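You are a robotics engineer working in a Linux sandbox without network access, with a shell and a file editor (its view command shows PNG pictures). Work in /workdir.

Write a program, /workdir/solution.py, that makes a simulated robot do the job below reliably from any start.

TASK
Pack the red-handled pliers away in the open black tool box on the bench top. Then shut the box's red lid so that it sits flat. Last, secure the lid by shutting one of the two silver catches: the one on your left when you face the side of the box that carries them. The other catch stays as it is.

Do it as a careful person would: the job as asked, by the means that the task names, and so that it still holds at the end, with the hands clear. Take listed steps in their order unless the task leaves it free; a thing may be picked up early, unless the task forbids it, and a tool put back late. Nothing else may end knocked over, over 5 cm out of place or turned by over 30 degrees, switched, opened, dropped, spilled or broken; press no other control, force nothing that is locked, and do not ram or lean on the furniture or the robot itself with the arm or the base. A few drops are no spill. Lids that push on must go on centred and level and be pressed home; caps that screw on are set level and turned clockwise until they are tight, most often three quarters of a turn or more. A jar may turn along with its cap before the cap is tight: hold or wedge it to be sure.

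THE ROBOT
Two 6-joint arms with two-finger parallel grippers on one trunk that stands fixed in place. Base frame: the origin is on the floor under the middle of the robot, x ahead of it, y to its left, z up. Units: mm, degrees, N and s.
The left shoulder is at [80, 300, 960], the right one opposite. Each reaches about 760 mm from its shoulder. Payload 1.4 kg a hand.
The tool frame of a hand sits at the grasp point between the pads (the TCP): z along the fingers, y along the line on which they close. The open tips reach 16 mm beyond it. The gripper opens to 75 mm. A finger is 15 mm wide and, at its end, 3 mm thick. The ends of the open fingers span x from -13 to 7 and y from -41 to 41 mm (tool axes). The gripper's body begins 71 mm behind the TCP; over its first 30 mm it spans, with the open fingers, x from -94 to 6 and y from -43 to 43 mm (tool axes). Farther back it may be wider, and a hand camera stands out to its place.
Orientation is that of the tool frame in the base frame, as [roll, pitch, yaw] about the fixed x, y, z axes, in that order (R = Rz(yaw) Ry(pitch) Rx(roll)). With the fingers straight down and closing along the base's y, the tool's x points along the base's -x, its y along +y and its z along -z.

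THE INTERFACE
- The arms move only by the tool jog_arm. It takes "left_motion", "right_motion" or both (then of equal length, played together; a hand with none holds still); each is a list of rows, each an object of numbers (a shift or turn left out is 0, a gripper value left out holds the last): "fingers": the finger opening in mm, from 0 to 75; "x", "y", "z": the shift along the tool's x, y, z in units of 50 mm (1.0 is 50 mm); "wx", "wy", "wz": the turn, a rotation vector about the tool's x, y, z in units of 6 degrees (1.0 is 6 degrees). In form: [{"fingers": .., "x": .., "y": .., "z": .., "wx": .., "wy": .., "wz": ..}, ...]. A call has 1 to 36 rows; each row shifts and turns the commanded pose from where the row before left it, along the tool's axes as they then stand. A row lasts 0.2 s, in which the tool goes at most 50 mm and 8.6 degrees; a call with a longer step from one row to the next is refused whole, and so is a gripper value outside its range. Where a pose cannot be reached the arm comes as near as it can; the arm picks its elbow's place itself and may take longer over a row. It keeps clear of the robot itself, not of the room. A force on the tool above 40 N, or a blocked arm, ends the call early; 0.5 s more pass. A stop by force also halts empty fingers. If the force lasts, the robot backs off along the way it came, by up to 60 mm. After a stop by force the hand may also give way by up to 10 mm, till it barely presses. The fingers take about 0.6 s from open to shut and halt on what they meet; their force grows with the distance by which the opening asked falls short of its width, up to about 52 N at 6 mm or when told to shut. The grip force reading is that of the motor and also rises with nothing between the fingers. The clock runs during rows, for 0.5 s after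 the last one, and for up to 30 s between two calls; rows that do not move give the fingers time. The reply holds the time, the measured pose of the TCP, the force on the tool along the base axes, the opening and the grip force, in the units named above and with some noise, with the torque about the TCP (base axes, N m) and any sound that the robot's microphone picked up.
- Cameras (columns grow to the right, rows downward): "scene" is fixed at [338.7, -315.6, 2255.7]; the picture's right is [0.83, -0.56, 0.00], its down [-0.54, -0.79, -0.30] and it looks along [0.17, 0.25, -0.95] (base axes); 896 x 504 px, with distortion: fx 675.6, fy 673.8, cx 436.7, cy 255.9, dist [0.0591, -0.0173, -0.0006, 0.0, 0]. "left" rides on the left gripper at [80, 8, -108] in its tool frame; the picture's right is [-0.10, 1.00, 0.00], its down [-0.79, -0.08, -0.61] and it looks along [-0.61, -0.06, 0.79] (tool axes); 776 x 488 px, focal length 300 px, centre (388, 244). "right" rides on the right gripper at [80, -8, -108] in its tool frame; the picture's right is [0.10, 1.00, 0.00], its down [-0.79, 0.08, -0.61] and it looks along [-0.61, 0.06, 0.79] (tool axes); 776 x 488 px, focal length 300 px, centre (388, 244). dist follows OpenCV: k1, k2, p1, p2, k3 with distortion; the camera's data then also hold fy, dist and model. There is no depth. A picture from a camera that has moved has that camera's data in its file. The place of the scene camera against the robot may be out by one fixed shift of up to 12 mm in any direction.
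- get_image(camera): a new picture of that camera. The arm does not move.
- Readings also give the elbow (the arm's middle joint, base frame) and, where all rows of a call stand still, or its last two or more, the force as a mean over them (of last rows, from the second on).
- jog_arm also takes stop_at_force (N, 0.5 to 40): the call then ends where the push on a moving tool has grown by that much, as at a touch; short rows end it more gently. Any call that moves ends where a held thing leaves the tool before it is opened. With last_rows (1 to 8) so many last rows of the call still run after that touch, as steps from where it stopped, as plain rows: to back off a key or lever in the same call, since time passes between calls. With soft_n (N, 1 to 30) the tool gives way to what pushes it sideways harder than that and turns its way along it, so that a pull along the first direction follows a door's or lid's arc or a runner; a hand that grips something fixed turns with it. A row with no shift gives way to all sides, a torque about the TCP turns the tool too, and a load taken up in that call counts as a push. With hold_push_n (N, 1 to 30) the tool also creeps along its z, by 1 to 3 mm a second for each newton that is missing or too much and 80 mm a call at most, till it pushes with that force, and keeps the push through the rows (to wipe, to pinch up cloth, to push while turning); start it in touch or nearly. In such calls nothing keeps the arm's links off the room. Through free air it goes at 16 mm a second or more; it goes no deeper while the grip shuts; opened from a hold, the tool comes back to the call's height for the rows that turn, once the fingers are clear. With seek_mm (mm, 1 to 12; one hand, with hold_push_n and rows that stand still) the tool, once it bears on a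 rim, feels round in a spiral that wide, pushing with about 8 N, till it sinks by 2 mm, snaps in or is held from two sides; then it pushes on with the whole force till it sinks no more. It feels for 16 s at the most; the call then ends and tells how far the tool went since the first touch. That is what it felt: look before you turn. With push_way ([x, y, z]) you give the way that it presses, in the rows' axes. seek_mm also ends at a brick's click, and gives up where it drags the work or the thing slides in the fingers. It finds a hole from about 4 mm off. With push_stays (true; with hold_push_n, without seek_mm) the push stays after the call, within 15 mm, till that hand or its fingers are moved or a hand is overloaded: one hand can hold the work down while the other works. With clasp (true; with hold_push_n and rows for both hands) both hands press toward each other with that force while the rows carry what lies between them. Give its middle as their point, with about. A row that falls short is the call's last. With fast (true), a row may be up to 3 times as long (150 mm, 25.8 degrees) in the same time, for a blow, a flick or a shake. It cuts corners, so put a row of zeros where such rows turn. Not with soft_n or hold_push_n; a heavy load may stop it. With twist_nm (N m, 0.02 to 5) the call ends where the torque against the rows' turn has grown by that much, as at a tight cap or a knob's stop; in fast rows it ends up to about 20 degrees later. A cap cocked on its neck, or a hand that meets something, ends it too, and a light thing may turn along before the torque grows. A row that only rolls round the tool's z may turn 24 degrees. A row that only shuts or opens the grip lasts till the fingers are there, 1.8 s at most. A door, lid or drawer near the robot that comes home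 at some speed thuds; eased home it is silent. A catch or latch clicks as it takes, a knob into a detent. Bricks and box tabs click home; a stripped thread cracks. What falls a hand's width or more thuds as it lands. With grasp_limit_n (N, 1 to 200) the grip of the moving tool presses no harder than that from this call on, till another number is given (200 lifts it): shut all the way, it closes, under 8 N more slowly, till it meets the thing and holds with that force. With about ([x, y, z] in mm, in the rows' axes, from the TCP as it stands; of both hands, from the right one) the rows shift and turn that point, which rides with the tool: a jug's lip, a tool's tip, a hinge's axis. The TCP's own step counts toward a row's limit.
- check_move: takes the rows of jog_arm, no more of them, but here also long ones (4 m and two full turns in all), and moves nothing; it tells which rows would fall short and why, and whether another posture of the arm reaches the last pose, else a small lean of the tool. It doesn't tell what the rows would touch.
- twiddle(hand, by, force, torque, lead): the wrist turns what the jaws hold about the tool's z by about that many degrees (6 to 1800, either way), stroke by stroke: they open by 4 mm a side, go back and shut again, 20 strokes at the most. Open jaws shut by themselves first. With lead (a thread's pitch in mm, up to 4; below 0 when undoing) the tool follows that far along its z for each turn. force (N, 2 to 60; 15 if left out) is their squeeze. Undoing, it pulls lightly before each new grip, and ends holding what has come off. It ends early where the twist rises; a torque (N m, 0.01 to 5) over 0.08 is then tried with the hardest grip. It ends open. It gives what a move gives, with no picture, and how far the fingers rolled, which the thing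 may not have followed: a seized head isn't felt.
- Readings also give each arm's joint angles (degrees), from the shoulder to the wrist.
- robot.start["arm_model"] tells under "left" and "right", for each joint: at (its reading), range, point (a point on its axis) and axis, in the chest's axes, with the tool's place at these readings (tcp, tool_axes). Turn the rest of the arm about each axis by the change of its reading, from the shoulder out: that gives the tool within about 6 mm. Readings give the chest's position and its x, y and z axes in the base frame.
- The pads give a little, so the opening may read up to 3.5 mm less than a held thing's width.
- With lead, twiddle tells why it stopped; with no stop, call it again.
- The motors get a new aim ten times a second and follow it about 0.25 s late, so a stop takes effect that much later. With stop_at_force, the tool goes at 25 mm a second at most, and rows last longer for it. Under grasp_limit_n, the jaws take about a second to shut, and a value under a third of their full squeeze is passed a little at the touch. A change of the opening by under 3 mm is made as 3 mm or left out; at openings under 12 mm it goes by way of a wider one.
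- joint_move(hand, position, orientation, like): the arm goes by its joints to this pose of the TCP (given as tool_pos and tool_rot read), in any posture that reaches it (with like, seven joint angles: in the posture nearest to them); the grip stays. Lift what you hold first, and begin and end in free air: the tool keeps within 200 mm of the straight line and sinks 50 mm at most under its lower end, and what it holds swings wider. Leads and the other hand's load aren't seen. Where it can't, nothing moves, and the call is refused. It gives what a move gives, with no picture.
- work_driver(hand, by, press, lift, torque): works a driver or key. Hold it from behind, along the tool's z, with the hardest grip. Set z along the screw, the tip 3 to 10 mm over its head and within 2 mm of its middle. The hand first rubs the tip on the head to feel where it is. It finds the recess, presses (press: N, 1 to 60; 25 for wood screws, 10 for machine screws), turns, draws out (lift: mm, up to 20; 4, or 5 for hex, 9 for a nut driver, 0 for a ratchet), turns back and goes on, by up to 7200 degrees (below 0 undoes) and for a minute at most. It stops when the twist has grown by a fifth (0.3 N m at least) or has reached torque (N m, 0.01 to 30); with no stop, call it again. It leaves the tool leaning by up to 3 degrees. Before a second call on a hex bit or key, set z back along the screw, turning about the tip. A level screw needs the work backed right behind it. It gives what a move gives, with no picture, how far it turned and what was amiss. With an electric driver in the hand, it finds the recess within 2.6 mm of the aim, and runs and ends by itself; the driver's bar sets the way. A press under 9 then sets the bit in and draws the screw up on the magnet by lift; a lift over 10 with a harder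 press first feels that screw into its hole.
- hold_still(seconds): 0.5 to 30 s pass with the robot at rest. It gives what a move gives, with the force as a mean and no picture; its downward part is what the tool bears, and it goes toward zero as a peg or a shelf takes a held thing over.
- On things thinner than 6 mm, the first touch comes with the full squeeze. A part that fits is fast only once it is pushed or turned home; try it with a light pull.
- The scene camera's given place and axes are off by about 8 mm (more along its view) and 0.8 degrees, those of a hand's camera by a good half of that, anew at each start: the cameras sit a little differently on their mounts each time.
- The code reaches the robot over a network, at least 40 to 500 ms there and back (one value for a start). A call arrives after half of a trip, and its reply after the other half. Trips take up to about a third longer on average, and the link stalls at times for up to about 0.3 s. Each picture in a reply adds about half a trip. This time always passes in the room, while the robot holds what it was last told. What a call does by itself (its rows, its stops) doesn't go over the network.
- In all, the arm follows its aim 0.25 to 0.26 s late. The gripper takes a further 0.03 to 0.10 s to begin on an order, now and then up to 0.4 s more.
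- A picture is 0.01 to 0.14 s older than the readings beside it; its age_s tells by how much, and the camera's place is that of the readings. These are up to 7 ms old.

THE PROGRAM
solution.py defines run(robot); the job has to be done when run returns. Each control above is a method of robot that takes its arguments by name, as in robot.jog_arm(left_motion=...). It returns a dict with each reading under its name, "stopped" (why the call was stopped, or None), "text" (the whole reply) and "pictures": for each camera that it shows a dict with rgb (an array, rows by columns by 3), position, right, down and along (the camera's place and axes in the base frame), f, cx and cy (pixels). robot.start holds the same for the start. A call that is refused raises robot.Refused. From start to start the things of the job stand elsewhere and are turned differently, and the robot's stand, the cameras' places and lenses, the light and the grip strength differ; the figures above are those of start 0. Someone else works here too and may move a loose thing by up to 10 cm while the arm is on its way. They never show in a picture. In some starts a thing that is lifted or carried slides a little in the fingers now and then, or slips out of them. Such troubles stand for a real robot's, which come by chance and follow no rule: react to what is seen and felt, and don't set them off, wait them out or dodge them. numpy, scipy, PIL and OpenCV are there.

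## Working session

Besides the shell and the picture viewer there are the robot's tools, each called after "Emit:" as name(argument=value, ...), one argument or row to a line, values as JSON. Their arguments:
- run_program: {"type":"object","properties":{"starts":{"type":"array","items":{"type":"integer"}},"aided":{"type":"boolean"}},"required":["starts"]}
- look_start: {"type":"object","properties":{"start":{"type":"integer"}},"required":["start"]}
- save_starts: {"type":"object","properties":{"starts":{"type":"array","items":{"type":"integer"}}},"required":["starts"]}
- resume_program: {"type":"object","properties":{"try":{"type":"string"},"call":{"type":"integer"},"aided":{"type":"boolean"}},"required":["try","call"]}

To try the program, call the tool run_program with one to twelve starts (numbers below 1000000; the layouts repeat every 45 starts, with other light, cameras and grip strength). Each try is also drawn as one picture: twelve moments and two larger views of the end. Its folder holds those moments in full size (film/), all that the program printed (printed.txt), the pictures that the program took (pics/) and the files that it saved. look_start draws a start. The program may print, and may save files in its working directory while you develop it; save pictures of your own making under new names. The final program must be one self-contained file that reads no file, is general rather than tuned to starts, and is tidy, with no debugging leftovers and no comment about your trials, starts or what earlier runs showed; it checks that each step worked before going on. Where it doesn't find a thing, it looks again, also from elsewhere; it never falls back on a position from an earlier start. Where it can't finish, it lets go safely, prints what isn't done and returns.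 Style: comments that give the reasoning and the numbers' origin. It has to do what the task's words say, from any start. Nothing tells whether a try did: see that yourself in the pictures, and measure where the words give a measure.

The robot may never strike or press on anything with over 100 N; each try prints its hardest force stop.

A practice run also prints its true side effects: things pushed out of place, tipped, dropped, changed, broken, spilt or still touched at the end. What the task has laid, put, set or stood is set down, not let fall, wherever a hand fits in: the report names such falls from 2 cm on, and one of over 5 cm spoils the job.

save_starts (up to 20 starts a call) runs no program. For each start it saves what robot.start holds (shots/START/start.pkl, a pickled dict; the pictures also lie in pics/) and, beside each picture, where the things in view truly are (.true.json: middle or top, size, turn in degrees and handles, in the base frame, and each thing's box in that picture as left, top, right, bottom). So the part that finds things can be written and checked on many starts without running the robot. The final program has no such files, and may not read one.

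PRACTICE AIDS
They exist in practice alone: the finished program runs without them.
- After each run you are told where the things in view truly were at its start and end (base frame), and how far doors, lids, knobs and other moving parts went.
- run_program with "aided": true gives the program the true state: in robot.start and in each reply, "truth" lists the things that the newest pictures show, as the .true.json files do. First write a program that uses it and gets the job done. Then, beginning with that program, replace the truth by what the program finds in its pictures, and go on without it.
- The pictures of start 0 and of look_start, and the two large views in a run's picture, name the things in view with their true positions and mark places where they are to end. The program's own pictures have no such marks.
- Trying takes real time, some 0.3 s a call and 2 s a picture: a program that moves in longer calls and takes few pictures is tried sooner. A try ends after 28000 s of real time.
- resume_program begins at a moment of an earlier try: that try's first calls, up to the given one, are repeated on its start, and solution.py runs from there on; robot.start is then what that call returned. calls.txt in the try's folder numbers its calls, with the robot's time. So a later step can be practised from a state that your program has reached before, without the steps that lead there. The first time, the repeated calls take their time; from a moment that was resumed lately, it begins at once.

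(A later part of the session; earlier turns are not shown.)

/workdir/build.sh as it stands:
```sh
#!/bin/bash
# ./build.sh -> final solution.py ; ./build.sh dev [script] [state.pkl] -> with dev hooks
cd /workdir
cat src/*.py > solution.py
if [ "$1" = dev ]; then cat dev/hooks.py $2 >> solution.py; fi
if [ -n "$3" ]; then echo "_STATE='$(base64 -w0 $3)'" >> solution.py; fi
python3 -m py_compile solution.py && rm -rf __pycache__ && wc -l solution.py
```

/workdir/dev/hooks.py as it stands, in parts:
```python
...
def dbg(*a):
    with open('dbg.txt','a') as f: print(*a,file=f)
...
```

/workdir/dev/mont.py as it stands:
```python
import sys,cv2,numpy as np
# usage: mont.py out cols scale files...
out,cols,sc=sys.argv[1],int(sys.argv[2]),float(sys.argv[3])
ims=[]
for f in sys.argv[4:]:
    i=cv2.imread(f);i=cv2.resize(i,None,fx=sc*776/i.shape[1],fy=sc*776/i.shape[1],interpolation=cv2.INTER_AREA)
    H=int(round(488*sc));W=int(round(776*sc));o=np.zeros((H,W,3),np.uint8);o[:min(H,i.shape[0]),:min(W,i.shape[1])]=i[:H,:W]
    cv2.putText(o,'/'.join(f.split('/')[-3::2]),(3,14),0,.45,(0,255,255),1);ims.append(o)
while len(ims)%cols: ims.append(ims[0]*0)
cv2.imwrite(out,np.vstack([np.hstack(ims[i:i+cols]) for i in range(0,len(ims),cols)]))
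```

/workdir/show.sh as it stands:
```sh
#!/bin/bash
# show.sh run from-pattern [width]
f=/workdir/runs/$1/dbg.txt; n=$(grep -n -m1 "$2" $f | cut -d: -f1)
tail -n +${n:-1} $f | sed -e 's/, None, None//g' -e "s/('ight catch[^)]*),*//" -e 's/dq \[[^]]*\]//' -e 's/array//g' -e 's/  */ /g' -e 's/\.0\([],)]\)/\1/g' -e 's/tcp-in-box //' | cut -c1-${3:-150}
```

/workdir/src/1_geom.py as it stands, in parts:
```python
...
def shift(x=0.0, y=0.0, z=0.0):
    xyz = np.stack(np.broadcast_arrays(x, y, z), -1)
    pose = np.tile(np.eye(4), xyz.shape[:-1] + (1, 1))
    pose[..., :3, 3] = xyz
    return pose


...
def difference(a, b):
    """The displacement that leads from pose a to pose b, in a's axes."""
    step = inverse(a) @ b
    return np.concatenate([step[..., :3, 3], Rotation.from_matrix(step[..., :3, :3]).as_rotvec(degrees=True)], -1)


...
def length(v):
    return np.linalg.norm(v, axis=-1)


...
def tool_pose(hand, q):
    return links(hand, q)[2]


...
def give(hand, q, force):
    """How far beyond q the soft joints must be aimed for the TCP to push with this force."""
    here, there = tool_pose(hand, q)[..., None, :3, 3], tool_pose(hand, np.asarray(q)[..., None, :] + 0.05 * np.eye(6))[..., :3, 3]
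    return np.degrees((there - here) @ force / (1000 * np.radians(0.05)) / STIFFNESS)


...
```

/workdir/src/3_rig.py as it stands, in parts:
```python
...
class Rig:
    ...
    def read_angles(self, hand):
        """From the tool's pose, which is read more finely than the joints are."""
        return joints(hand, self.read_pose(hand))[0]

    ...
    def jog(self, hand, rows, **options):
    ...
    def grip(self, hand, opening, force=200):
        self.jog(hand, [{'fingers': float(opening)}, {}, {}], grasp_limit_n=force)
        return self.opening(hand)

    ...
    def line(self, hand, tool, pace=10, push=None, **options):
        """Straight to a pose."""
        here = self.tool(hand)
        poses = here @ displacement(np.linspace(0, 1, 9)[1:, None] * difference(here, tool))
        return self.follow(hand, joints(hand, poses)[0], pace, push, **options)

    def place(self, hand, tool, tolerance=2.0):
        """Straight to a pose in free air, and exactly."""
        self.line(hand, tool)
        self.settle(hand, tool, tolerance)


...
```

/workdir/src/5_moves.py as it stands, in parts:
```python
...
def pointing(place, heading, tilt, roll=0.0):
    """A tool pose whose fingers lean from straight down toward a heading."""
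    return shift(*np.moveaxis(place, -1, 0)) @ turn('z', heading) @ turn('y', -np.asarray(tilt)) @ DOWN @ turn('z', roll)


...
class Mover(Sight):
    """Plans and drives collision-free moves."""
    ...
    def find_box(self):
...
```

Emit:
run_program(
  starts=[18,20,22,28,2,16],
  aided=true,
)

```text
start 18: the program ran to its end; ended at 220 s after 84 calls; force stops 0; side effects: none; picture: runs/020_start18/film.png
truly, at the start (base frame, mm): pliers middle [685.0, -256.0, 868.0], turned -80.0 degrees; tool box top [681.0, 66.0, 863.0], turned -31.0 degrees; tool box lid middle [771.0, 217.0, 1078.0], turned to 105.0 degrees (shut 0.0, open 105.0); tool box left catch middle [512.0, 1.0, 939.0], turned to 90.0 degrees (shut 0.0, open 90.0); rubber mallet middle [650.0, 500.0, 889.0], turned -80.0 degrees; oily hose clamp middle [680.0, -426.0, 866.0], turned 0.0 degrees; tool box right catch middle [704.0, -114.0, 939.0], turned to 90.0 degrees (shut 0.0, open 90.0); tool box middle [681.0, 66.0, 921.0], turned -31.0 degrees; oily hose clamp middle [680.0, -556.0, 866.0], turned 0.0 degrees; greasy bearing middle [600.0, -700.0, 866.0], turned 0.0 degrees
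truly, at the end (base frame, mm): pliers middle [685.0, -256.0, 868.0], turned -80.0 degrees; tool box lid middle [676.0, 64.0, 1026.0], turned to -0.0 degrees (shut 0.0, open 105.0); tool box left catch middle [520.0, 21.0, 986.0], turned to 0.0 degrees (shut 0.0, open 90.0); rubber mallet middle [650.0, 500.0, 889.0], turned -80.0 degrees; oily hose clamp middle [680.0, -426.0, 866.0], turned 0.0 degrees
truly, parts that move: tool box lid turns from 0 (shut) to 105 (open) degrees: 105 at the start, -0 to 105 on the way, -0 at the end; tool box left catch turns from 0 (shut) to 90 (open) degrees: 90 at the start, -0 to 90 on the way, 0 at the end; tool box right catch turns from 0 (shut) to 90 (open) degrees: 90 at the start, 90 to 90 on the way, 90 at the end

start 20: the program ran to its end; ended at 335 s after 166 calls; force stops 0; side effects: none; picture: runs/020_start20/film.png
truly, at the start (base frame, mm): pliers middle [660.0, -310.0, 868.0], turned 19.0 degrees; tool box top [691.0, -36.0, 863.0], turned 18.0 degrees; tool box lid middle [637.0, 131.0, 1078.0], turned to 105.0 degrees (shut 0.0, open 105.0); tool box left catch middle [628.0, -206.0, 939.0], turned to 90.0 degrees (shut 0.0, open 90.0); rubber mallet middle [650.0, 350.0, 889.0], turned -80.0 degrees; tool box middle [691.0, -36.0, 921.0], turned 18.0 degrees; oily hose clamp middle [680.0, -576.0, 866.0], turned 0.0 degrees; vice screw bar middle [465.0, 700.0, 906.0], turned to -0.0 degrees (shut 0.0, open 200.0); vice jaw middle [540.0, 700.0, 930.0], slid to -0.0 (shut 0.0, open 80.0)
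truly, at the end (base frame, mm): pliers middle [660.0, -310.0, 868.0], turned 19.0 degrees; tool box lid middle [682.0, 0.0, 1026.0], turned to -0.0 degrees (shut 0.0, open 105.0); tool box left catch middle [605.0, -144.0, 985.0], turned to 3.6 degrees (shut 0.0, open 90.0); tool box middle [681.0, 3.0, 921.0], turned 15.0 degrees
truly, parts that move: tool box lid turns from 0 (shut) to 105 (open) degrees: 105 at the start, -0 to 105 on the way, -0 at the end; tool box left catch turns from 0 (shut) to 90 (open) degrees: 90 at the start, 2.5 to 90 on the way, 3.6 at the end; vice screw bar turns from 0 (shut) to 200 (open) degrees: -0 at the start, -0 to -0 on the way, -0 at the end; vice jaw slides from 0 (shut) to 80 (open) mm: -0 at the start, -0 to -0 on the way, -0 at the end; tool box right catch turns from 0 (shut) to 90 (open) degrees: 90 at the start, 90 to 90 on the way, 90 at the end
the catch did not click home

start 22: the program ran to its end; ended at 321 s after 150 calls; force stops 0; side effects: none; picture: runs/020_start22/film.png
truly, at the start (base frame, mm): pliers middle [670.0, -185.0, 868.0], turned -127.0 degrees; tool box top [707.0, 194.0, 863.0], turned 18.0 degrees; tool box lid middle [654.0, 361.0, 1078.0], turned to 105.0 degrees (shut 0.0, open 105.0); tool box left catch middle [643.0, 24.0, 939.0], turned to 90.0 degrees (shut 0.0, open 90.0); oily hose clamp middle [680.0, -376.0, 866.0], turned 0.0 degrees; oily hose clamp middle [680.0, -506.0, 866.0], turned 0.0 degrees; rubber mallet middle [650.0, 550.0, 889.0], turned -80.0 degrees; greasy bearing middle [600.0, -650.0, 866.0], turned 0.0 degrees; tool box middle [707.0, 194.0, 921.0], turned 18.0 degrees
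truly, at the end (base frame, mm): pliers middle [670.0, -185.0, 868.0], turned -127.0 degrees; tool box lid middle [707.0, 190.0, 1026.0], turned to -0.0 degrees (shut 0.0, open 105.0); tool box left catch middle [637.0, 43.0, 985.0], turned to 3.6 degrees (shut 0.0, open 90.0); tool box middle [706.0, 194.0, 921.0], turned 18.0 degrees; oily hose clamp middle [680.0, -376.0, 866.0], turned 0.0 degrees
truly, parts that move: tool box lid turns from 0 (shut) to 105 (open) degrees: 105 at the start, -0 to 105 on the way, -0 at the end; tool box left catch turns from 0 (shut) to 90 (open) degrees: 90 at the start, 2.7 to 90 on the way, 3.6 at the end; tool box right catch turns from 0 (shut) to 90 (open) degrees: 90 at the start, 90 to 90 on the way, 90 at the end
the catch did not click home

start 28: the program ran to its end; ended at 118 s after 46 calls; force stops 0; side effects: tool box is still touched; tool box lid is still touched; tool box left catch is still touched; picture: runs/020_start28/film.png
truly, at the start (base frame, mm): pliers middle [624.0, -259.0, 868.0], turned 47.0 degrees; tool box top [714.0, 10.0, 863.0], turned 14.0 degrees; tool box lid middle [672.0, 180.0, 1078.0], turned to 105.0 degrees (shut 0.0, open 105.0); tool box left catch middle [640.0, -156.0, 939.0], turned to 90.0 degrees (shut 0.0, open 90.0); rubber mallet middle [650.0, 450.0, 889.0], turned -80.0 degrees; oily hose clamp middle [680.0, -476.0, 866.0], turned 0.0 degrees; oily hose clamp middle [680.0, -606.0, 866.0], turned 0.0 degrees; tool box middle [714.0, 10.0, 921.0], turned 14.0 degrees
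truly, at the end (base frame, mm): pliers middle [624.0, -259.0, 868.0], turned 47.0 degrees; tool box lid middle [704.0, 23.0, 1030.0], turned to 2.6 degrees (shut 0.0, open 105.0); tool box left catch middle [635.0, -144.0, 939.0], turned to 90.0 degrees (shut 0.0, open 90.0); tool box middle [703.0, 25.0, 921.0], turned 16.0 degrees; tool box right catch middle [850.0, -82.0, 939.0], turned to 90.0 degrees (shut 0.0, open 90.0)
truly, parts that move: tool box lid turns from 0 (shut) to 105 (open) degrees: 105 at the start, 2.5 to 105 on the way, 2.6 at the end; tool box left catch turns from 0 (shut) to 90 (open) degrees: 90 at the start, 90 to 90 on the way, 90 at the end; tool box right catch turns from 0 (shut) to 90 (open) degrees: 90 at the start, 90 to 90 on the way, 90 at the end
a finger is still under the lid

start 2: the program ran to its end; ended at 343 s after 156 calls; force stops 0; side effects: tool box was pushed out of place; picture: runs/020_start2/film.png
truly, at the start (base frame, mm): pliers middle [691.0, -287.0, 868.0], turned -6.0 degrees; tool box top [692.0, -43.0, 863.0], turned 10.0 degrees; tool box lid middle [663.0, 130.0, 1078.0], turned to 105.0 degrees (shut 0.0, open 105.0); tool box left catch middle [605.0, -203.0, 939.0], turned to 90.0 degrees (shut 0.0, open 90.0); rubber mallet middle [650.0, 350.0, 889.0], turned -80.0 degrees; tool box middle [692.0, -43.0, 921.0], turned 10.0 degrees; oily hose clamp middle [680.0, -576.0, 866.0], turned 0.0 degrees; vice screw bar middle [465.0, 700.0, 906.0], turned to -0.0 degrees (shut 0.0, open 200.0); vice jaw middle [540.0, 700.0, 930.0], slid to -0.0 (shut 0.0, open 80.0)
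truly, at the end (base frame, mm): pliers middle [691.0, -287.0, 868.0], turned -6.0 degrees; tool box lid middle [690.0, 13.0, 1026.0], turned to -0.0 degrees (shut 0.0, open 105.0); tool box left catch middle [592.0, -117.0, 985.0], turned to 3.6 degrees (shut 0.0, open 90.0); tool box middle [690.0, 17.0, 921.0], turned 6.0 degrees
truly, parts that move: tool box lid turns from 0 (shut) to 105 (open) degrees: 105 at the start, -0 to 105 on the way, -0 at the end; tool box left catch turns from 0 (shut) to 90 (open) degrees: 90 at the start, 2.7 to 90 on the way, 3.6 at the end; vice screw bar turns from 0 (shut) to 200 (open) degrees: -0 at the start, -0 to -0 on the way, -0 at the end; vice jaw slides from 0 (shut) to 80 (open) mm: -0 at the start, -0 to -0 on the way, -0 at the end; tool box right catch turns from 0 (shut) to 90 (open) degrees: 90 at the start, 90 to 90 on the way, 90 at the end
the catch did not click home

start 16: the program ran to its end; ended at 174 s after 78 calls; force stops 0; side effects: none; picture: runs/020_start16/film.png
truly, at the start (base frame, mm): pliers middle [578.0, -380.0, 868.0], turned -1.0 degrees; tool box top [675.0, -14.0, 863.0], turned -26.0 degrees; tool box lid middle [753.0, 143.0, 1078.0], turned to 105.0 degrees (shut 0.0, open 105.0); tool box left catch middle [511.0, -92.0, 939.0], turned to 90.0 degrees (shut 0.0, open 90.0); rubber mallet middle [600.0, 450.0, 889.0], turned -80.0 degrees; greasy bearing middle [550.0, -750.0, 866.0], turned 0.0 degrees; oily hose clamp middle [630.0, -606.0, 866.0], turned 0.0 degrees; oily hose clamp middle [630.0, -476.0, 866.0], turned 0.0 degrees; greasy bearing middle [550.0, -810.0, 866.0], turned 0.0 degrees; steel angle bracket middle [810.0, 360.0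, 885.0], turned -70.0 degrees; tool box middle [675.0, -14.0, 921.0], turned -26.0 degrees
truly, at the end (base frame, mm): pliers middle [578.0, -380.0, 868.0], turned -1.0 degrees; tool box lid middle [672.0, -17.0, 1026.0], turned to -0.0 degrees (shut 0.0, open 105.0); tool box left catch middle [520.0, -72.0, 986.0], turned to 0.0 degrees (shut 0.0, open 90.0); rubber mallet middle [600.0, 450.0, 889.0], turned -80.0 degrees; oily hose clamp middle [630.0, -476.0, 866.0], turned 0.0 degrees
truly, parts that move: tool box lid turns from 0 (shut) to 105 (open) degrees: 105 at the start, -0 to 105 on the way, -0 at the end; tool box left catch turns from 0 (shut) to 90 (open) degrees: 90 at the start, -0 to 90 on the way, 0 at the end; tool box right catch turns from 0 (shut) to 90 (open) degrees: 90 at the start, 90 to 90 on the way, 90 at the end
```

```bash
cd /workdir && for s in 20 22; do echo "=== $s"; ./show.sh 020_start$s "== shut_catch" 170 | awk '/== rest_on_box/{c++} c<2' ; done
```

```text
=== 20
== shut_catch #50
== rest_on_box #50
 #51 grip left (0,) {} -> 0.0 0.0
 #52 t=122 l to [ 474.6 -1.3 1084. ] err [-1.6 -0.5 -6. ] F [-6.3, 3.4, -5.1] w 0.0 
 #53 look left True (104, 138, ([ 0.3, -0.6, 0.3, 0.2, 0.7, -0.3])) tries 1 box [669.4 -27.1 15.3] moved [-0.7 0.4 -0.7] [-0.3 0.6 0.3 4. -0.5 -2.5]
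 #54 t=124 l to [ 486.3 -15. 1063.2] err [ 3.2 -0.9 4.2] F [-9.6, 7.4, -6.5] w 0.0 
 #58 settle 4x err [ 1.8 -2.1 4.7]
 #59 t=133 l to [ 493.4 -24. 1049.3] err [-2.9 3.7 5.1] F [-2.3, 3.5, 5.6] w 0.0 ('push', [1, -1, -4])
 #60 t=135 l to [ 490.5 -20.3 1054.4] err [ 0.7 -1.9 -3.9] F [-9.4, 9.1, 12.4] w 0.0 ('push', [4, -5, -17])
 #61 truth pliers@[660, -310, 868]/19.0/1 x lid=-0.0 catch=88.9 ol box@[683, -25, 921]/15.0/0
== raise_catch #61
 #62 grip right (0,) {} -> 0.0 41.9
 #63 t=141 r to [ 573.4 -267.2 929.6] err [-1.6 1.4 0.8] F [-6.6, 2.1, 1.1] w 0.0 
 #64 look right True (82, 84, ([ 0. , 1.7, -0.3, 0.1, 0.7, -0.1])) tries 1 box [670.1 -23.3 15.6] moved [-2.3 -4.5 -0.3] [ 0.7 -0.4 0.7 2.9 2.6 -0.1]
 #65 t=144 r to [ 599.3 -211.4 913. ] err [-1.2 -1.8 1.9] F [-5.6, 0.6, 0.8] w 0.0 
 #66 t=148 r to [ 594.4 -189.8 997.7] err [ 3.4 -5.6 -4.7] F [3.3, -2.5, 0.5] w 0.0 
 #67 t=149 r to [ 598.1 -203.2 996.7] err [-0.8 0.4 2.4] F [-7.7, 2.9, -1] w 0.0 
 #68 truth pliers@[660, -310, 868]/19.0/1 x lid=-0.0 catch=9.1 ol box@[683, -25, 921]/15.0/0
== press_catch #68
 #69 t=151 r to [ 598.4 -204.2 1010.7] err [-0.2 0.1 1.5] F [-3.5, 2, 0.4] w 0.0 
 #73 settle 4x err [1.9 0.3 9.1]
 #74 t=159 r to [ 595.2 -192.6 1011.5] err [ 1.6 -3.2 1.3] F [10.9, -3.9, 2.7] w 0.0 
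 #75 t=160 r to [ 596.8 -195.8 1012.8] err [-1.3 1.7 0.6] F [-2.6, -2, -1.8] w 0.0 ('push', [-1, 4, 0])
 #76 t=162 r to [ 596.3 -193.9 1012.8] err [-0.6 1.2 0.1] F [-2.7, -4, -1.9] w 0.0 ('push', [-2, 6, 0])
 #77 t=164 r to [ 595.9 -192.7 1012.8] err [-0.7 1.1 0.4] F [-2.5, -5.8, -2.5] w 0.0 ('push', [-2, 8, 0])
 #78 t=165 r to [ 595.6 -191.5 1012.8] err [-1. 1.1 0.5] F [1, -9.5, -1.5] w 0.0 ('push', [-3, 10, 0])
 #79 t=167 r to [ 595.2 -190.2 1012.8] err [-1. 0.6 0.1] F [-6, -7.2, -3.6] w 0.0 ('push', [-3, 12, 0])
 #80 t=168 r to [ 595. -189.4 1012.8] err [-1.1 1. 0.9] F [7.2, -13.8, -0.5] w 0.0 ('push', [-4, 13, 0])
 #81 t=170 r to [ 594.6 -188.1 1012.8] err [-1.4 1. 0.8] F [7.6, -15.5, 0.4] w 0.0 ('push', [-4, 15, 0])
 #82 t=172 r to [ 594.3 -186.8 1012.8] err [-0.9 5.7 0.7] F [7.8, -16.1, -0.2] w 0.0 ('push', [-5, 17, 0])
 #83 t=173 r to [ 592.7 -181.3 1012.8] err [-1.6 10.6 0.2] F [10.8, -17.3, -0.1] w 0.0 ('push', [-5, 19, 0])
 #84 t=176 r to [ 591.2 -170.7 1013. ] err [ 6.9 -7.6 -0.6] F [6.4, -3.5, 0.9] w 0.0 
 #85 t=178 r to [ 581.9 -223.3 1026.9] err [1.1 1.6 1.5] F [-5.4, 3.7, -1.3] w 0.0 
 #86 truth pliers@[660, -310, 868]/19.0/1 x lid=-0.0 catch=3.6 ol box@[682, -9, 921]/15.0/0
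 #87 t=181 l to [ 493.5 -15.1 1050.8] err [1.6 1. 5.9] F [3, -1.3, 6.6] w 0.0 
 #88 t=184 l to [ 474.4 9.4 1095.7] err [-0.1 -1.7 4.4] F [0, -0.5, -1] w 0.0 
 #89 t=188 r to [ 270. -340. 1010.] err [-1.5 0.9 0.7] F [2.9, -0.8, 1.7] w 0.0 
 #90 t=191 l to [ 360. -11. 1148.4] err [ 1.5 -1.4 3.2] F [4.7, -3.5, 6.7] w 0.0 
 #91 look left False (31, 96, ([-3.4, 3. , -0.1, 0.1, -0. , -2.4])) tries 8 box [670.1 -23.3 15.6] moved [0. 0. 0.] [-0.4 0.6 0.3 4.2 -0.3 -2.3]
 #92 fit_lid True 0 [(137, 149), (45, 155), (44, 160), (31, 122)] [670.5 -9.7 15.2]
=== 22
== shut_catch #53
== rest_on_box #53
 #54 grip left (0,) {} -> 0.0 11.9
 #55 t=132 l to [ 519. 215. 1085.3] err [ 0.2 -0.9 1.8] F [-3.9, -1.3, -2.3] w 0.0 
 #56 look left True (92, 137, ([-0.9, -1.1, 0.7, 0.3, -0.4, -0.5])) tries 1 box [716.4 202.2 18.3] moved [ 0.8 1.2 -1. ] [ 0. 0.1 -0.2 -2.1 1.3 -4.2]
 #57 t=134 l to [ 532. 202.4 1063.9] err [ 1.5 -1. 0.7] F [0.4, 0.4, 1.8] w 0.0 
 #57 settle 0x err [ 1.5 -1. 0.7]
 #58 t=136 l to [ 540.1 194.9 1049.7] err [-5.2 5.1 4.1] F [1.6, 4.8, 10.5] w 0.0 ('push', [1, -1, -4])
 #59 t=139 l to [ 534.9 200. 1053.7] err [-0.1 0.4 -3. ] F [-6.1, 6.1, 20.2] w 0.0 ('push', [5, -6, -21])
 #60 truth pliers@[670, -185, 868]/-127.0/1 x lid=-0.0 catch=90.0 ol box@[706, 194, 921]/18.0/0
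== raise_catch #60
 #61 grip right (0,) {} -> 0.0 44.4
 #62 t=147 r to [639.6 -45.1 928.4] err [ 0.4 -0.7 3.1] F [-9.9, -1.6, 1] w 0.0 
 #63 look right True (43, 52, ([-0.3, -0.9, 0.5, 0. , -0.2, 0. ])) tries 1 box [716.4 199.8 18.2] moved [ 1.5 2.2 -0.5] [ 0.5 0.4 -1. -1.6 1.5 0.4]
 #64 t=150 r to [655. 8.4 912.8] err [-0.2 -0.7 1.6] F [-5.9, -1.9, 0.9] w 0.0 
 #65 t=154 r to [649.4 29.4 994.1] err [ 2.9 -4. -2.1] F [-3.1, -1.5, 0.6] w 0.0 
 #66 t=155 r to [653.8 16.1 993.1] err [-0.8 1.2 2. ] F [-5, -0.5, 1.5] w 0.0 
 #67 truth pliers@[670, -185, 868]/-127.0/1 x lid=-0.0 catch=3.6 ol box@[706, 194, 921]/18.0/0
== press_catch #67
 #68 t=157 r to [ 654.1 15.2 1007.1] err [-0.2 1.5 -8.4] F [0.2, 0.8, -1.3] w 0.0 
 #69 settle 1x err [-0.3 0.1 -0.7]
 #70 t=161 r to [ 650.4 26.5 1007.9] err [ 2.8 -4.6 0.7] F [1.8, -1, -2] w 0.0 
 #71 t=162 r to [ 653.1 22. 1008.6] err [-1.6 1.8 -0.3] F [-0.8, -4.4, -1.2] w 0.0 ('push', [-1, 4, 0])
 #72 t=164 r to [ 652.5 24.1 1008.6] err [-1.4 0.9 0.4] F [6.5, -4.5, -0.3] w 0.0 ('push', [-2, 6, 0])
 #73 t=166 r to [ 652. 25.3 1008.6] err [-2. 0.9 0.5] F [7.1, -6.1, -2.1] w 0.0 ('push', [-2, 8, 0])
 #74 t=168 r to [ 651.6 26.7 1008.6] err [-2.3 0.6 0.3] F [3.3, -10, -2.2] w 0.0 ('push', [-3, 10, 0])
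 #75 t=169 r to [ 651.2 27.9 1008.6] err [-2.6 0.3 0.6] F [2.3, -11.8, -0.4] w 0.0 ('push', [-4, 11, 0])
 #76 t=172 r to [ 648.6 28.2 1009.1] err [ 4.6 -5.6 -0.7] F [-2.2, -2, -1.8] w 0.0 
 #77 t=174 r to [ 646.7 -27. 1006.6] err [ 0.2 0.6 -0.6] F [11, 2.2, -2.7] w 0.0 
 #78 truth pliers@[670, -185, 868]/-127.0/1 x lid=-0.0 catch=3.6 ol box@[706, 194, 921]/18.0/0
 #79 t=177 l to [ 534.8 199.1 1050.5] err [0.4 0. 4.5] F [-3.5, 0.7, -0.1] w 0.0 
 #80 t=179 l to [ 513.7 219.1 1095.4] err [ 2.1 -1. -2.1] F [0.9, -1.1, 0.3] w 0.0 
 #81 t=185 r to [ 270. -340. 1010.] err [ 0.3 0.9 -1.6] F [3.4, 0.6, 1.3] w 0.0 
 #82 t=188 l to [ 407. 185.8 1151.3] err [ 4.2 -1.6 -1.8] F [1.2, 0.6, -1.1] w 0.0 
 #83 look left True (114, 141, ([-0.1, -0.3, 0.2, -0.4, -0.4, -0. ])) tries 1 box [715.9 198.1 18.1] moved [ 0.8 1.7 -0.2] [ 0.1 0.1 -0.3 -2. 1.2 -4.3]
 #84 fit_lid True 0 [(114, 141), (72, 181), (30, 156), (37, 152)] [715.5 198.5 18.1]
```

```bash
cd /workdir && for s in 18 16 2; do echo "=== $s"; ./show.sh 020_start$s "== press_catch" 140 | awk '/truth/{c++} c<1' ; done; ./show.sh 020_start28 "== take_lid" 170
```

```text
=== 18
== press_catch #63
 #64 t=175 r to [ 489.6 -6.2 1007.1] err [-0.3 0.4 -4.6] F [0, 0, -1.3] w 0.0 
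 #67 settle 3x err [0.1 0.4 0.6]
 #68 t=184 r to [ 495.7 4.1 1007.9] err [-0.7 -1.3 3. ] F [-3.5, -2, 1.9] w 0.0 
 #69 t=185 r to [ 495. 2.8 1010.9] err [1.1 2.8 1.1] F [-2.5, -2, 0.7] w 0.0 ('push', [2, 3, 0])
 #70 t=187 r to [ 496.5 5.3 1010.9] err [-0.4 1. 1.5] F [-5.6, -4.4, 0.1] w 0.0 ('push', [3, 5, 0])
 #71 t=189 r to [ 496.8 5.9 1010.9] err [-0.5 0.7 1.6] F [-5.9, -6.1, 0.4] w 0.0 ('push', [4, 7, 0])
 #72 t=191 r to [ 497. 6.2 1010.9] err [-0.5 0.8 1.6] F [-7.1, -6.3, 1.3] w 0.0 ('push', [5, 9, 0])
 #73 t=193 r to [ 497.3 6.6 1010.9] err [-0.6 0.9 1.5] F [-8.7, -9.8, 1.3] w 0.0 ('push', [6, 10, 0])
 #74 t=195 r to [ 497.5 7. 1010.9] err [-0.4 1.3 1.5] F [-10, -11.5, 1.3] w 0.0 ('push', [7, 12, 0])
 #75 t=197 r to [ 498. 7.8 1010.9] err [-0.7 1.5 1.8] F [-8.3, -11.6, 2.6] w 0.0 ('push', [8, 14, 0])
 #76 right STOP/TEXT None ['heard: click']
 #76 t=198 r to [ 498.5 8.6 1010.9] err [-0.7 2.2 2.1] F [-7.4, -11.1, 2.8] w 0.0 ('push', [9, 16, 0])
 #77 t=201 r to [ 497.8 10.8 1013. ] err [ 0.3 -2.3 0.3] F [-0.4, -0.4, 1.1] w 0.0 
 #78 t=204 r to [ 471.7 -33.9 1010.9] err [-0.3 0.7 -1.2] F [2.8, 1.6, -2.2] w 0.0 
=== 16
== press_catch #60
 #61 t=142 r to [ 494.2 -99.8 1007.1] err [-0.7 0.1 -2.8] F [-0.3, -0.7, -2.7] w 0.0 
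 #62 settle 1x err [ 0.9 -0.1 0.1]
 #63 t=146 r to [ 499.5 -89.1 1007.9] err [-0.3 -2. 2.8] F [-4.2, -2.2, 0.9] w 0.0 
 #64 t=147 r to [ 499.2 -91.1 1010.7] err [0.2 0.5 0.4] F [-2.5, -3.6, -0.4] w 0.0 ('push', [2, 4, 0])
 #65 t=148 r to [ 499.4 -90.7 1010.7] err [0. 0.8 0.4] F [-2.7, -5.4, 0] w 0.0 ('push', [3, 5, 0])
 #66 t=150 r to [ 499.8 -90. 1010.7] err [-0.2 0.7 0.4] F [-6.1, -7.9, 0.5] w 0.0 ('push', [4, 7, 0])
 #67 t=152 r to [ 500. -89.5 1010.7] err [-0.3 0.6 0.7] F [-4.9, -9, -0.5] w 0.0 ('push', [4, 9, 0])
 #68 t=153 r to [ 500.2 -89.2 1010.7] err [-0.5 0.7 0.8] F [-6.9, -8.9, -0.8] w 0.0 ('push', [5, 11, 0])
 #69 t=154 r to [ 500.3 -88.9 1010.7] err [-0.5 0.6 0.7] F [-8.4, -11.9, -0.2] w 0.0 ('push', [6, 13, 0])
 #70 right STOP/TEXT None ['heard: click']
 #70 t=156 r to [ 500.5 -88.5 1010.7] err [0. 2.9 1.5] F [-9.5, -11.3, 0.1] w 0.0 ('push', [7, 14, 0])
 #71 t=158 r to [ 500.5 -85.6 1012.2] err [ 0.7 -2.8 -0. ] F [-4.5, -1.4, 1] w 0.0 
 #72 t=160 r to [ 476.6 -131.9 1009.8] err [ 1. -0.5 -0.8] F [3.1, -0.7, -1.1] w 0.0 
=== 2
== press_catch #62
 #63 t=149 r to [ 597.3 -210.8 1010.5] err [-0.2 -1.1 0.4] F [-8.2, 2.1, -1] w 0.0 
 #63 settle 0x err [-0.2 -1.1 0.4]
 #64 t=151 r to [ 595. -199. 1011.3] err [ 1.8 -5.7 -5. ] F [8, -4, 0.6] w 0.0 
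 #65 t=153 r to [ 596.9 -204.7 1006.3] err [-4. 8.6 0.6] F [-8, 1.5, -3.4] w 0.0 ('push', [-1, 4, 0])
 #66 t=155 r to [ 595.2 -195.7 1006.3] err [-2.7 1.8 -0.7] F [-1.6, -3.6, -1.4] w 0.0 ('push', [-1, 6, 0])
 #67 t=156 r to [ 594.7 -193.5 1006.3] err [-2.6 0.8 -0.4] F [-2.7, -5.7, -2.5] w 0.0 ('push', [-1, 8, 0])
 #68 t=158 r to [ 594.5 -192.2 1006.3] err [-2.5 0.3 -0.3] F [-1.2, -8.2, -0.9] w 0.0 ('push', [-2, 10, 0])
 #69 t=160 r to [ 594.3 -191.4 1006.3] err [-2.6 1. 0. ] F [1.1, -10.9, -2.1] w 0.0 ('push', [-2, 12, 0])
 #70 t=162 r to [ 594.1 -190. 1006.3] err [-2.5 0.6 0.2] F [-4.8, -10.7, -2.6] w 0.0 ('push', [-3, 14, 0])
 #71 t=164 r to [ 593.9 -189. 1006.3] err [-2.2 1.1 0.4] F [4.1, -15.2, -1.3] w 0.0 ('push', [-3, 16, 0])
 #72 t=165 r to [ 593.6 -187.5 1006.3] err [-2.8 6.2 0.1] F [0, -13.6, -1.4] w 0.0 ('push', [-3, 18, 0])
 #73 t=167 r to [ 592.4 -181. 1006.3] err [-5.7 13.4 -1.9] F [1.1, -14.1, -3.8] w 0.0 ('push', [-4, 20, 0])
 #74 t=170 r to [ 586.6 -167.6 1004.4] err [ 4.8 -7. -1.8] F [8.1, -3.4, 1] w 0.0 
 #75 t=172 r to [ 577.3 -220.5 1016.8] err [-0.2 0.8 1. ] F [-8.4, 3.4, -0.8] w 0.0 
== take_lid #19
 #20 grip left (75,) {} -> 75.0 0.2
 #21 t=61 l to [ 438.5 119.9 1115.4] err [-0.2 0.5 -0.8] F [1.1, -1.7, 1.4] w 75.0 
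 #22 look left True (29, 36, ([ 0. , -0.4, 0.2, 0.1, 0.1, 0.2])) tries 1 box [723.9 18.3 14.5] moved [ 0.1 0.6 -0.7] [-1.2 0.2 -0.3 -0.5 -1.4 -0.6]
 #23 t=64 l to [ 457.6 125. 1115.4] err [-0.3 0.6 -0.1] F [-2, 1, -2.3] w 75.0 
 #23 settle 0x err [-0.3 0.6 -0.1]
 #24 t=66 l to [ 491.5 133.8 1115.4] err [-0.3 0.7 -2.1] F [-4.6, 2, -1.9] w 75.0 
 #25 grip left (0, 10) {} -> 55.2 11.1
 #26 truth pliers@[624, -259, 868]/47.0/1 x lid=105.0 catch=90.0 ol box@[714, 10, 921]/14.0/0
== lower_lid #26
 #27 t=77 l to [ 541.9 -60.5 1039.1] err [-1.5 -0.4 -8.8] F [-6.3, 7.5, -2.1] w 55.0 
== rest_on_box #27
 #28 grip right (0,) {} -> 0.0 43.5
 #29 t=83 r to [ 627.7 -194. 963.8] err [ 1.2 -2. -1.9] F [3.6, -0.5, 0.4] w 0.0 
 #30 look right True (45, 80, ([-0.5, 0.3, -0.1, -0.3, -0.8, 0.4])) tries 1 box [723.6 17.5 14.5] moved [ 0.4 -0.3 0.5] [ 0.8 0.1 -0.4 -2.2 1.2 -1.3]
 #31 t=86 r to [ 637.2 -172.3 952.4] err [ -2.1 -11.1 8.2] F [-5.7, -3.2, 2.1] w 0.0 
 #35 settle 4x err [ 1.1 -3.1 -6.5]
 #36 t=96 r to [ 643.8 -157.3 944.8] err [ -7. -3.6 -13. ] F [-4.1, -7.6, 4.4] w 0.0 ('push', [0, 0, -4])
 #37 t=99 r to [ 636.8 -161. 931.7] err [-15.9 12.3 -53.4] F [5.6, -1, 1.2] w 0.0 ('push', [0, 0, -8])
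 #38 truth pliers@[624, -259, 868]/47.0/1 x lid=6.3 catch=90.0 ol box@[718, 30, 921]/16.0/0
 #39 t=104 l to [ 543.3 -68.2 1017.1] err [ 3.2 14. 3. ] F [-3.7, 7.6, 0.5] w 54.7 
 #40 left STOP/TEXT None ["left hand out of reach, approached as far as the arm can: row 1 (row 1: the arm can't take that pose from this posture; short by 0.0 mm and 3.0
 #40 grip left (60,) {} -> 59.8 0.2
 #41 left STOP/TEXT None ['left hand out of reach, approached as far as the arm can: row 7 (row 7: the arm would meet the other arm; short by 4.0 mm and 0.0 degrees)']
 #41 t=109 l to [ 490. -81.8 1017.1] err [50. 25.4 5.2] F [11.1, -0.8, 2.8] w 59.6 
 #42 grip left (0, 10) {} -> 54.7 9.2
 #43 grip left (60,) {} -> 59.8 0.0
 #44 left STOP/TEXT None ['left hand out of reach, approached as far as the arm can: row 1 (row 1: the arm would meet the other arm; short by 4.0 mm and 0.0 degrees)']
 #44 t=114 l to [ 465.8 -88. 1017.1] err [65.3 27.6 5.1] F [1.2, 9.8, 1.5] w 59.6 
 #45 grip left (0, 10) {} -> 54.7 10.7
 #46 grip left (75,) {} -> 74.5 0.1
TROUBLE a finger is still under the lid
```

```bash
cd /workdir && cat > dev/x9.py <<'EOF'
def run(robot):
    m=Mover(robot);m.find_box();g='right';m.grip(g,0);keys=('x','y','z','wx','wy','wz')
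    def rep(*a):
        d=difference(tool_pose(g,m.read_angles(g)),tool_pose(g,m.command[g]))
        dbg('  PUSH',*a,'t',m.reading['clock'],m.reading[g+'_wrist_force'],'dq',m.command[g]-m.read_angles(g),'pos',round(length(d[:3])),'rot',round(length(d[3:]),1),m.reading['stopped'])
    def rows(q,fs):
        P=tool_pose(g,np.array([m.command[g]]+[q+give(g,q,np.array([0,0,-f*1.])) for f in fs]))
        r=[dict(zip(keys,s.tolist())) for s in difference(P[:-1],P[1:])/(50,50,50,6,6,6)]
        ok=m.jog(g,r)
        if ok: m.command[g]=q+give(g,q,np.array([0,0,-fs[-1]*1.]))
        return ok
    for tilt,mode in ((40,'slow'),(20,'slow'),(40,'pulse'),(40,'ramp')):
        T=pointing(np.array([530,-330,872.]),0,tilt)
        m.line(g,shift(z=70)@T,20);m.place(g,shift(z=20)@T);m.line(g,shift(z=-2)@T,6,np.array([0,0,-3.]));q=m.read_angles(g);dbg('MODE',tilt,mode,q)
        rows(q,[4,6,8,10]);rep(10)
        if mode=='slow':
            for f in range(11,37):
                ok=rows(q,[f-.5,f,f,f,f,f]);rep(f)
                if not ok: break
        if mode=='pulse':
            for fs in ([13,16,19,16,13,10],[14,18,22,18,14,10],[14,18,22,22,22,18,14,10],[14,18,22,26,26,22,18,14,10],[14,18,22,26]):
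                ok=rows(q,fs);rep(fs)
                if not ok: break
        if mode=='ramp':
            ok=rows(q,list(range(11,35)));rep('ramp')
        if ok: rows(q,[22,18,14,10,6,2])
        m.line(g,shift(z=90)@T,20)
        d=difference(tool_pose(g,m.read_angles(g)),tool_pose(g,m.command[g]));dbg('  PUSH free',d);m.command[g]=m.read_angles(g)+m.lag[g]
    dbg(list(m.reading))
EOF
./build.sh dev dev/x9.py; python3 dev/sim.py 12
```

```text
1243 solution.pyTraceback (most recent call last):
  File "/workdir/dev/sim.py", line 33, in <module>
    t=time.time();run(Dry(int(n)));print(n,'dry ok',round(time.time()-t,1))
                  ~~~^^^^^^^^^^^^^
  File "<string>", line 1240, in run
  File "<string>", line 1223, in rows
  File "<string>", line 1141, in jog
  File "<string>", line 635, in jog
  File "<string>", line 1132, in g
  File "/workdir/dev/sim.py", line 16, in jog_arm
    d=np.array([r.get(a,0) for a in('x','y','z','wx','wy','wz')])*(50,50,50,6,6,6);assert length(d[:3])<=50 and length(d[3:])<=8.6,d
                                                                                          ^^^^^^^^^^^^^^^^^^^^^^^^^^^^^^^^^^^^^^^^
AssertionError: [-71.   -2.6 -31.8   0.7 -15.7  -0.5]
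```

Emit:
run_program(
  starts=[12],
  aided=true,
)

```text
start 12: the program ran to its end; ended at 167 s after 76 calls; force stops 0; side effects: none; picture: runs/021_start12/film.png
truly, at the start (base frame, mm): pliers middle [640.0, -130.0, 868.0], turned -17.0 degrees; tool box top [684.0, 144.0, 863.0], turned 0.0 degrees; tool box lid middle [683.0, 319.0, 1078.0], turned to 105.0 degrees (shut 0.0, open 105.0); tool box left catch middle [573.0, 0.0, 939.0], turned to 90.0 degrees (shut 0.0, open 90.0); oily hose clamp middle [630.0, -426.0, 866.0], turned 0.0 degrees; rubber mallet middle [600.0, 500.0, 889.0], turned -80.0 degrees; oily hose clamp middle [630.0, -556.0, 866.0], turned 0.0 degrees; tool box middle [684.0, 144.0, 921.0], turned 0.0 degrees; greasy bearing middle [550.0, -700.0, 866.0], turned 0.0 degrees
truly, at the end (base frame, mm): pliers middle [640.0, -130.0, 868.0], turned -17.0 degrees; tool box top [684.0, 144.0, 863.0], turned 0.0 degrees; tool box lid middle [683.0, 319.0, 1078.0], turned to 105.0 degrees (shut 0.0, open 105.0); tool box left catch middle [573.0, 0.0, 939.0], turned to 90.0 degrees (shut 0.0, open 90.0); oily hose clamp middle [630.0, -426.0, 866.0], turned 0.0 degrees; oily hose clamp middle [630.0, -556.0, 866.0], turned 0.0 degrees; rubber mallet middle [600.0, 500.0, 889.0], turned -80.0 degrees; greasy bearing middle [550.0, -700.0, 866.0], turned 0.0 degrees; tool box right catch middle [797.0, 2.0, 939.0], turned to 90.0 degrees (shut 0.0, open 90.0); tool box middle [684.0, 144.0, 921.0], turned 0.0 degrees; ultrasonic bath timer knob middle [906.0, -554.0, 892.0], turned to 0.0 degrees (shut 0.0, open 270.0)
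truly, parts that move: tool box lid turns from 0 (shut) to 105 (open) degrees: 105 at the start, 105 to 105 on the way, 105 at the end; tool box left catch turns from 0 (shut) to 90 (open) degrees: 90 at the start, 90 to 90 on the way, 90 at the end; tool box right catch turns from 0 (shut) to 90 (open) degrees: 90 at the start, 90 to 90 on the way, 90 at the end; ultrasonic bath timer knob turns from 0 (shut) to 270 (open) degrees: 0 at the start, 0 to 0 on the way, 0 at the end
```

```bash
cd /workdir && grep "MODE\|PUSH\|STOP\|clock" runs/021_start12/dbg.txt | cut -c1-220
```

```text
MODE 40 slow [ -4.3  23.1 107.4  12.5  87.2  -3.3]
  PUSH 10 t 20.3 [-0.4, -0.4, 10.2] dq [0.1 3.2 2.2 6.2 0.2 0. ] pos 63 rot 11.6 None
  PUSH 11 t 22.4 [-1.4, -0.1, 10.0] dq [0.1 3.4 2.6 6.6 0.2 0.1] pos 68 rot 12.6 None
  PUSH 12 t 24.4 [-1.2, -0.5, 11.7] dq [0.  3.8 2.5 7.5 0.2 0. ] pos 74 rot 13.8 None
  PUSH 13 t 26.5 [-1.0, -0.1, 11.8] dq [0.1 4.1 2.9 7.8 0.2 0.1] pos 80 rot 14.8 None
  PUSH 14 t 28.6 [-0.9, 0.6, 13.1] dq [-0.   4.4  3.2  8.3  0.2  0. ] pos 86 rot 15.9 None
  PUSH 15 t 30.6 [-0.6, -0.2, 14.5] dq [-0.1  4.8  3.2  9.2  0.1  0. ] pos 91 rot 17.1 None
  PUSH 16 t 32.6 [-2.6, -1.2, 15.3] dq [-0.1  5.   3.4  9.7  0.3  0. ] pos 97 rot 18.2 None
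  PUSH 17 t 34.7 [-1.6, 0.8, 18.3] dq [-0.   5.4  3.6 10.4  0.2  0.1] pos 102 rot 19.3 None
  PUSH 18 t 36.8 [-2.4, -0.1, 17.3] dq [-0.1  5.6  4.  10.7  0.3  0. ] pos 108 rot 20.3 None
  PUSH 19 t 38.8 [-1.1, -0.3, 17.8] dq [-0.2  6.   4.  11.7  0.2  0. ] pos 114 rot 21.7 None
  PUSH 20 t 40.9 [-1.3, 0.1, 19.6] dq [ 0.   6.3  4.3 12.1  0.4  0. ] pos 119 rot 22.7 None
  PUSH 21 t 42.9 [-1.7, 1.0, 20.3] dq [-0.   6.5  4.4 12.6  0.3  0.1] pos 123 rot 23.6 None
  PUSH 22 t 45.0 [-1.7, 0.0, 21.2] dq [ 0.   6.6  4.8 13.   0.3 -0. ] pos 127 rot 24.3 None
  PUSH 23 t 47.0 [-0.7, 0.4, 20.9] dq [ 0.1  6.7  5.  13.6  0.4  0.1] pos 132 rot 25.3 None
   #23 right STOP/TEXT stopped in row 6 (right hand): the arm was blocked (hand on something outside); the commanded pose is now the measured one []
  PUSH 24 t 49.6 [-1.1, 0.7, 2.4] dq [0. 0. 0. 0. 0. 0.] pos 0 rot 0.0 stopped in row 6 (right hand): the arm was blocked (hand on something outside); the commanded pose is now the measured one
  PUSH free [-17.6  -0.7 -12.3  -0.   -3.9  -0.1]
MODE 20 slow [-3.7 38.6 76.7 46.3 88.9 -3.7]
  PUSH 10 t 64.3 [-2.3, -0.1, 8.8] dq [0.1 3.1 2.1 1.7 0.1 0.2] pos 41 rot 7.0 None
  PUSH 11 t 66.4 [-4.2, -0.3, 8.5] dq [0.1 3.4 2.4 1.8 0.1 0.2] pos 45 rot 7.6 None
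  PUSH 12 t 68.5 [1.5, 0.6, 11.3] dq [-0.   3.7  2.5  2.1 -0.   0.2] pos 49 rot 8.3 None
  PUSH 13 t 70.5 [-0.5, 0.1, 10.8] dq [-0.   4.3  2.1  2.9 -0.   0.1] pos 53 rot 9.3 None
  PUSH 14 t 72.6 [-0.9, -0.9, 11.8] dq [-0.   4.6  2.4  3.  -0.1  0.1] pos 57 rot 9.9 None
  PUSH 15 t 74.6 [-0.4, 0.0, 13.6] dq [-0.1  4.7  3.   2.8 -0.1  0.1] pos 61 rot 10.4 None
  PUSH 16 t 76.7 [-2.5, 0.8, 13.3] dq [0.  4.8 3.5 2.6 0.  0.1] pos 65 rot 10.9 None
  PUSH 17 t 78.8 [-2.1, -0.4, 14.7] dq [0.  5.3 3.5 3.  0.  0.1] pos 69 rot 11.8 None
  PUSH 18 t 80.8 [0.3, -0.8, 15.7] dq [ 0.   5.6  3.6  3.3 -0.1  0.1] pos 73 rot 12.5 None
  PUSH 19 t 82.9 [-2.4, 0.2, 16.0] dq [-0.1  5.6  4.2  3.  -0.1  0.1] pos 77 rot 12.9 None
  PUSH 20 t 85.0 [-0.6, 1.0, 18.8] dq [ 0.   5.9  4.4  3.2 -0.1  0.2] pos 80 rot 13.6 None
  PUSH 21 t 87.1 [-1.0, 0.0, 18.2] dq [ 0.   6.3  4.5  3.5 -0.1  0.1] pos 84 rot 14.3 None
  PUSH 22 t 89.2 [2.1, -0.5, 20.2] dq [-0.1  6.8  4.4  4.  -0.1  0.1] pos 88 rot 15.1 None
  PUSH 23 t 91.2 [-1.6, 0.5, 20.3] dq [-0.1  7.   4.8  3.9 -0.1  0.2] pos 91 rot 15.7 None
  PUSH 24 t 93.3 [-2.2, -0.1, 21.1] dq [-0.1  7.3  4.9  4.1 -0.1  0.1] pos 95 rot 16.4 None
  PUSH 25 t 95.3 [-2.2, -0.4, 22.1] dq [-0.1  7.4  5.5  3.8 -0.1  0.1] pos 99 rot 16.8 None
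  PUSH 26 t 97.4 [0.8, -0.8, 23.8] dq [-0.1  7.6  5.5  4.  -0.1  0.1] pos 101 rot 17.2 None
  PUSH 27 t 99.4 [-0.8, 0.0, 24.0] dq [-0.1  8.2  5.3  4.5 -0.1  0.1] pos 104 rot 18.0 None
  PUSH 28 t 101.5 [-1.2, -0.2, 24.3] dq [-0.1  8.4  5.4  4.7 -0.1  0.1] pos 107 rot 18.5 None
  PUSH 29 t 103.6 [1.5, 0.0, 27.1] dq [-0.1  8.5  5.7  4.8 -0.1  0.1] pos 110 rot 19.0 None
  PUSH 30 t 105.6 [-1.8, -1.1, 25.0] dq [-0.   8.7  5.7  5.1 -0.1  0.1] pos 111 rot 19.6 None
  PUSH 31 t 107.7 [-2.0, 0.0, 26.5] dq [-0.1  8.7  6.4  4.9 -0.2  0.2] pos 115 rot 20.0 None
  PUSH 32 t 109.7 [-2.5, -0.6, 26.8] dq [-0.1  9.2  6.2  5.4 -0.1  0.2] pos 118 rot 20.8 None
  PUSH 33 t 111.8 [0.5, 0.1, 28.8] dq [-0.1  9.4  6.5  5.4 -0.2  0.1] pos 122 rot 21.4 None
  PUSH 34 t 113.8 [1.4, -0.5, 29.5] dq [-0.2  9.9  6.5  5.9 -0.3  0.1] pos 126 rot 22.2 None
  PUSH 35 t 115.9 [-1.0, 0.1, 30.0] dq [-0.1 10.   7.   5.8 -0.1  0.2] pos 129 rot 22.7 None
   #56 right STOP/TEXT stopped in row 6 (right hand): the arm was blocked (hand on something outside); the commanded pose is now the measured one []
  PUSH 36 t 117.9 [-0.5, -0.9, 2.3] dq [0. 0. 0. 0. 0. 0.] pos 0 rot 0.0 stopped in row 6 (right hand): the arm was blocked (hand on something outside); the commanded pose is now the measured one
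  PUSH free [-7.  -1.  -7.6 -0.1 -2.1  0. ]
MODE 40 pulse [ -4.4  23.3 107.4  12.   87.2  -3.4]
  PUSH 10 t 133.7 [-1.8, 0.8, 9.3] dq [0.1 3.1 2.5 5.8 0.3 0.1] pos 63 rot 11.4 None
  PUSH [13, 16, 19, 16, 13, 10] t 135.7 [-4.7, 0.0, 8.0] dq [-0.1  3.3  2.   6.4  0.3  0.2] pos 63 rot 11.7 None
  PUSH [14, 18, 22, 18, 14, 10] t 137.8 [-1.4, -0.9, 10.8] dq [-0.1  3.3  2.   6.6  0.1  0.2] pos 63 rot 11.8 None
  PUSH [14, 18, 22, 22, 22, 18, 14, 10] t 140.2 [-2.3, 0.0, 10.1] dq [-0.1  3.2  2.2  6.2 -0.   0.1] pos 63 rot 11.6 None
  PUSH [14, 18, 22, 26, 26, 22, 18, 14, 10] t 142.9 [-0.5, 1.5, 8.4] dq [-0.1  3.4  1.7  6.8  0.1  0.2] pos 63 rot 11.9 None
   #68 right STOP/TEXT stopped in row 4 (right hand): the arm was blocked (hand on something outside); the commanded pose is now the measured one []
  PUSH [14, 18, 22, 26] t 145.1 [-0.1, 0.2, 2.7] dq [0. 0. 0. 0. 0. 0.] pos 0 rot 0.0 stopped in row 4 (right hand): the arm was blocked (hand on something outside); the commanded pose is now the measured one
  PUSH free [-18.2   1.8 -13.4   0.1  -4.1   0. ]
MODE 40 ramp [ -4.2  23.2 107.5  12.   87.3  -3.4]
  PUSH 10 t 158.2 [2.8, -0.6, 8.4] dq [ 0.1  3.2  2.5  5.8  0.1 -0.2] pos 63 rot 11.5 None
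   #75 right STOP/TEXT stopped in row 24 (right hand): the arm was blocked (hand on something outside); the commanded pose is now the measured one []
  PUSH ramp t 164.6 [-3.1, 0.1, 3.4] dq [0. 0. 0. 0. 0. 0.] pos 0 rot 0.0 stopped in row 24 (right hand): the arm was blocked (hand on something outside); the commanded pose is now the measured one
  PUSH free [-18.7  -0.7 -13.   -0.1  -5.1  -0.2]
['stopped', 'text', 'clock', 'left_tool_pos', 'left_tool_rot', 'left_wrist_force', 'left_moment', 'left_width', 'left_grip_force', 'left_joint angles', 'left_elbow', 'right_tool_pos', 'right_tool_rot', 'right_wrist_force
```

```bash
cd /workdir
ls runs/020_start28 runs/020_start28/film; python3 dev/mont.py /tmp/m.png 2 0.9 runs/020_start28/v030_right.jpg runs/020_start28/v038_snap_scene.jpg
```

```text
runs/020_start28:
calls.txt
dbg.txt
film
film.png
pics
printed.txt
solution.py
v001_scene.jpg
v004_scene.jpg
v007_right.jpg
v009_right.jpg
v011_right.jpg
v015_left.jpg
v017_left.jpg
v019_left.jpg
v022_left.jpg
v026_snap_scene.jpg
v030_right.jpg
v038_snap_scene.jpg

runs/020_start28/film:
00_0s.png
01_6s.png
02_15s.png
03_27s.png
04_38s.png
05_51s.png
06_61s.png
07_70s.png
08_83s.png
09_96s.png
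10_106s.png
11_118s.png
```

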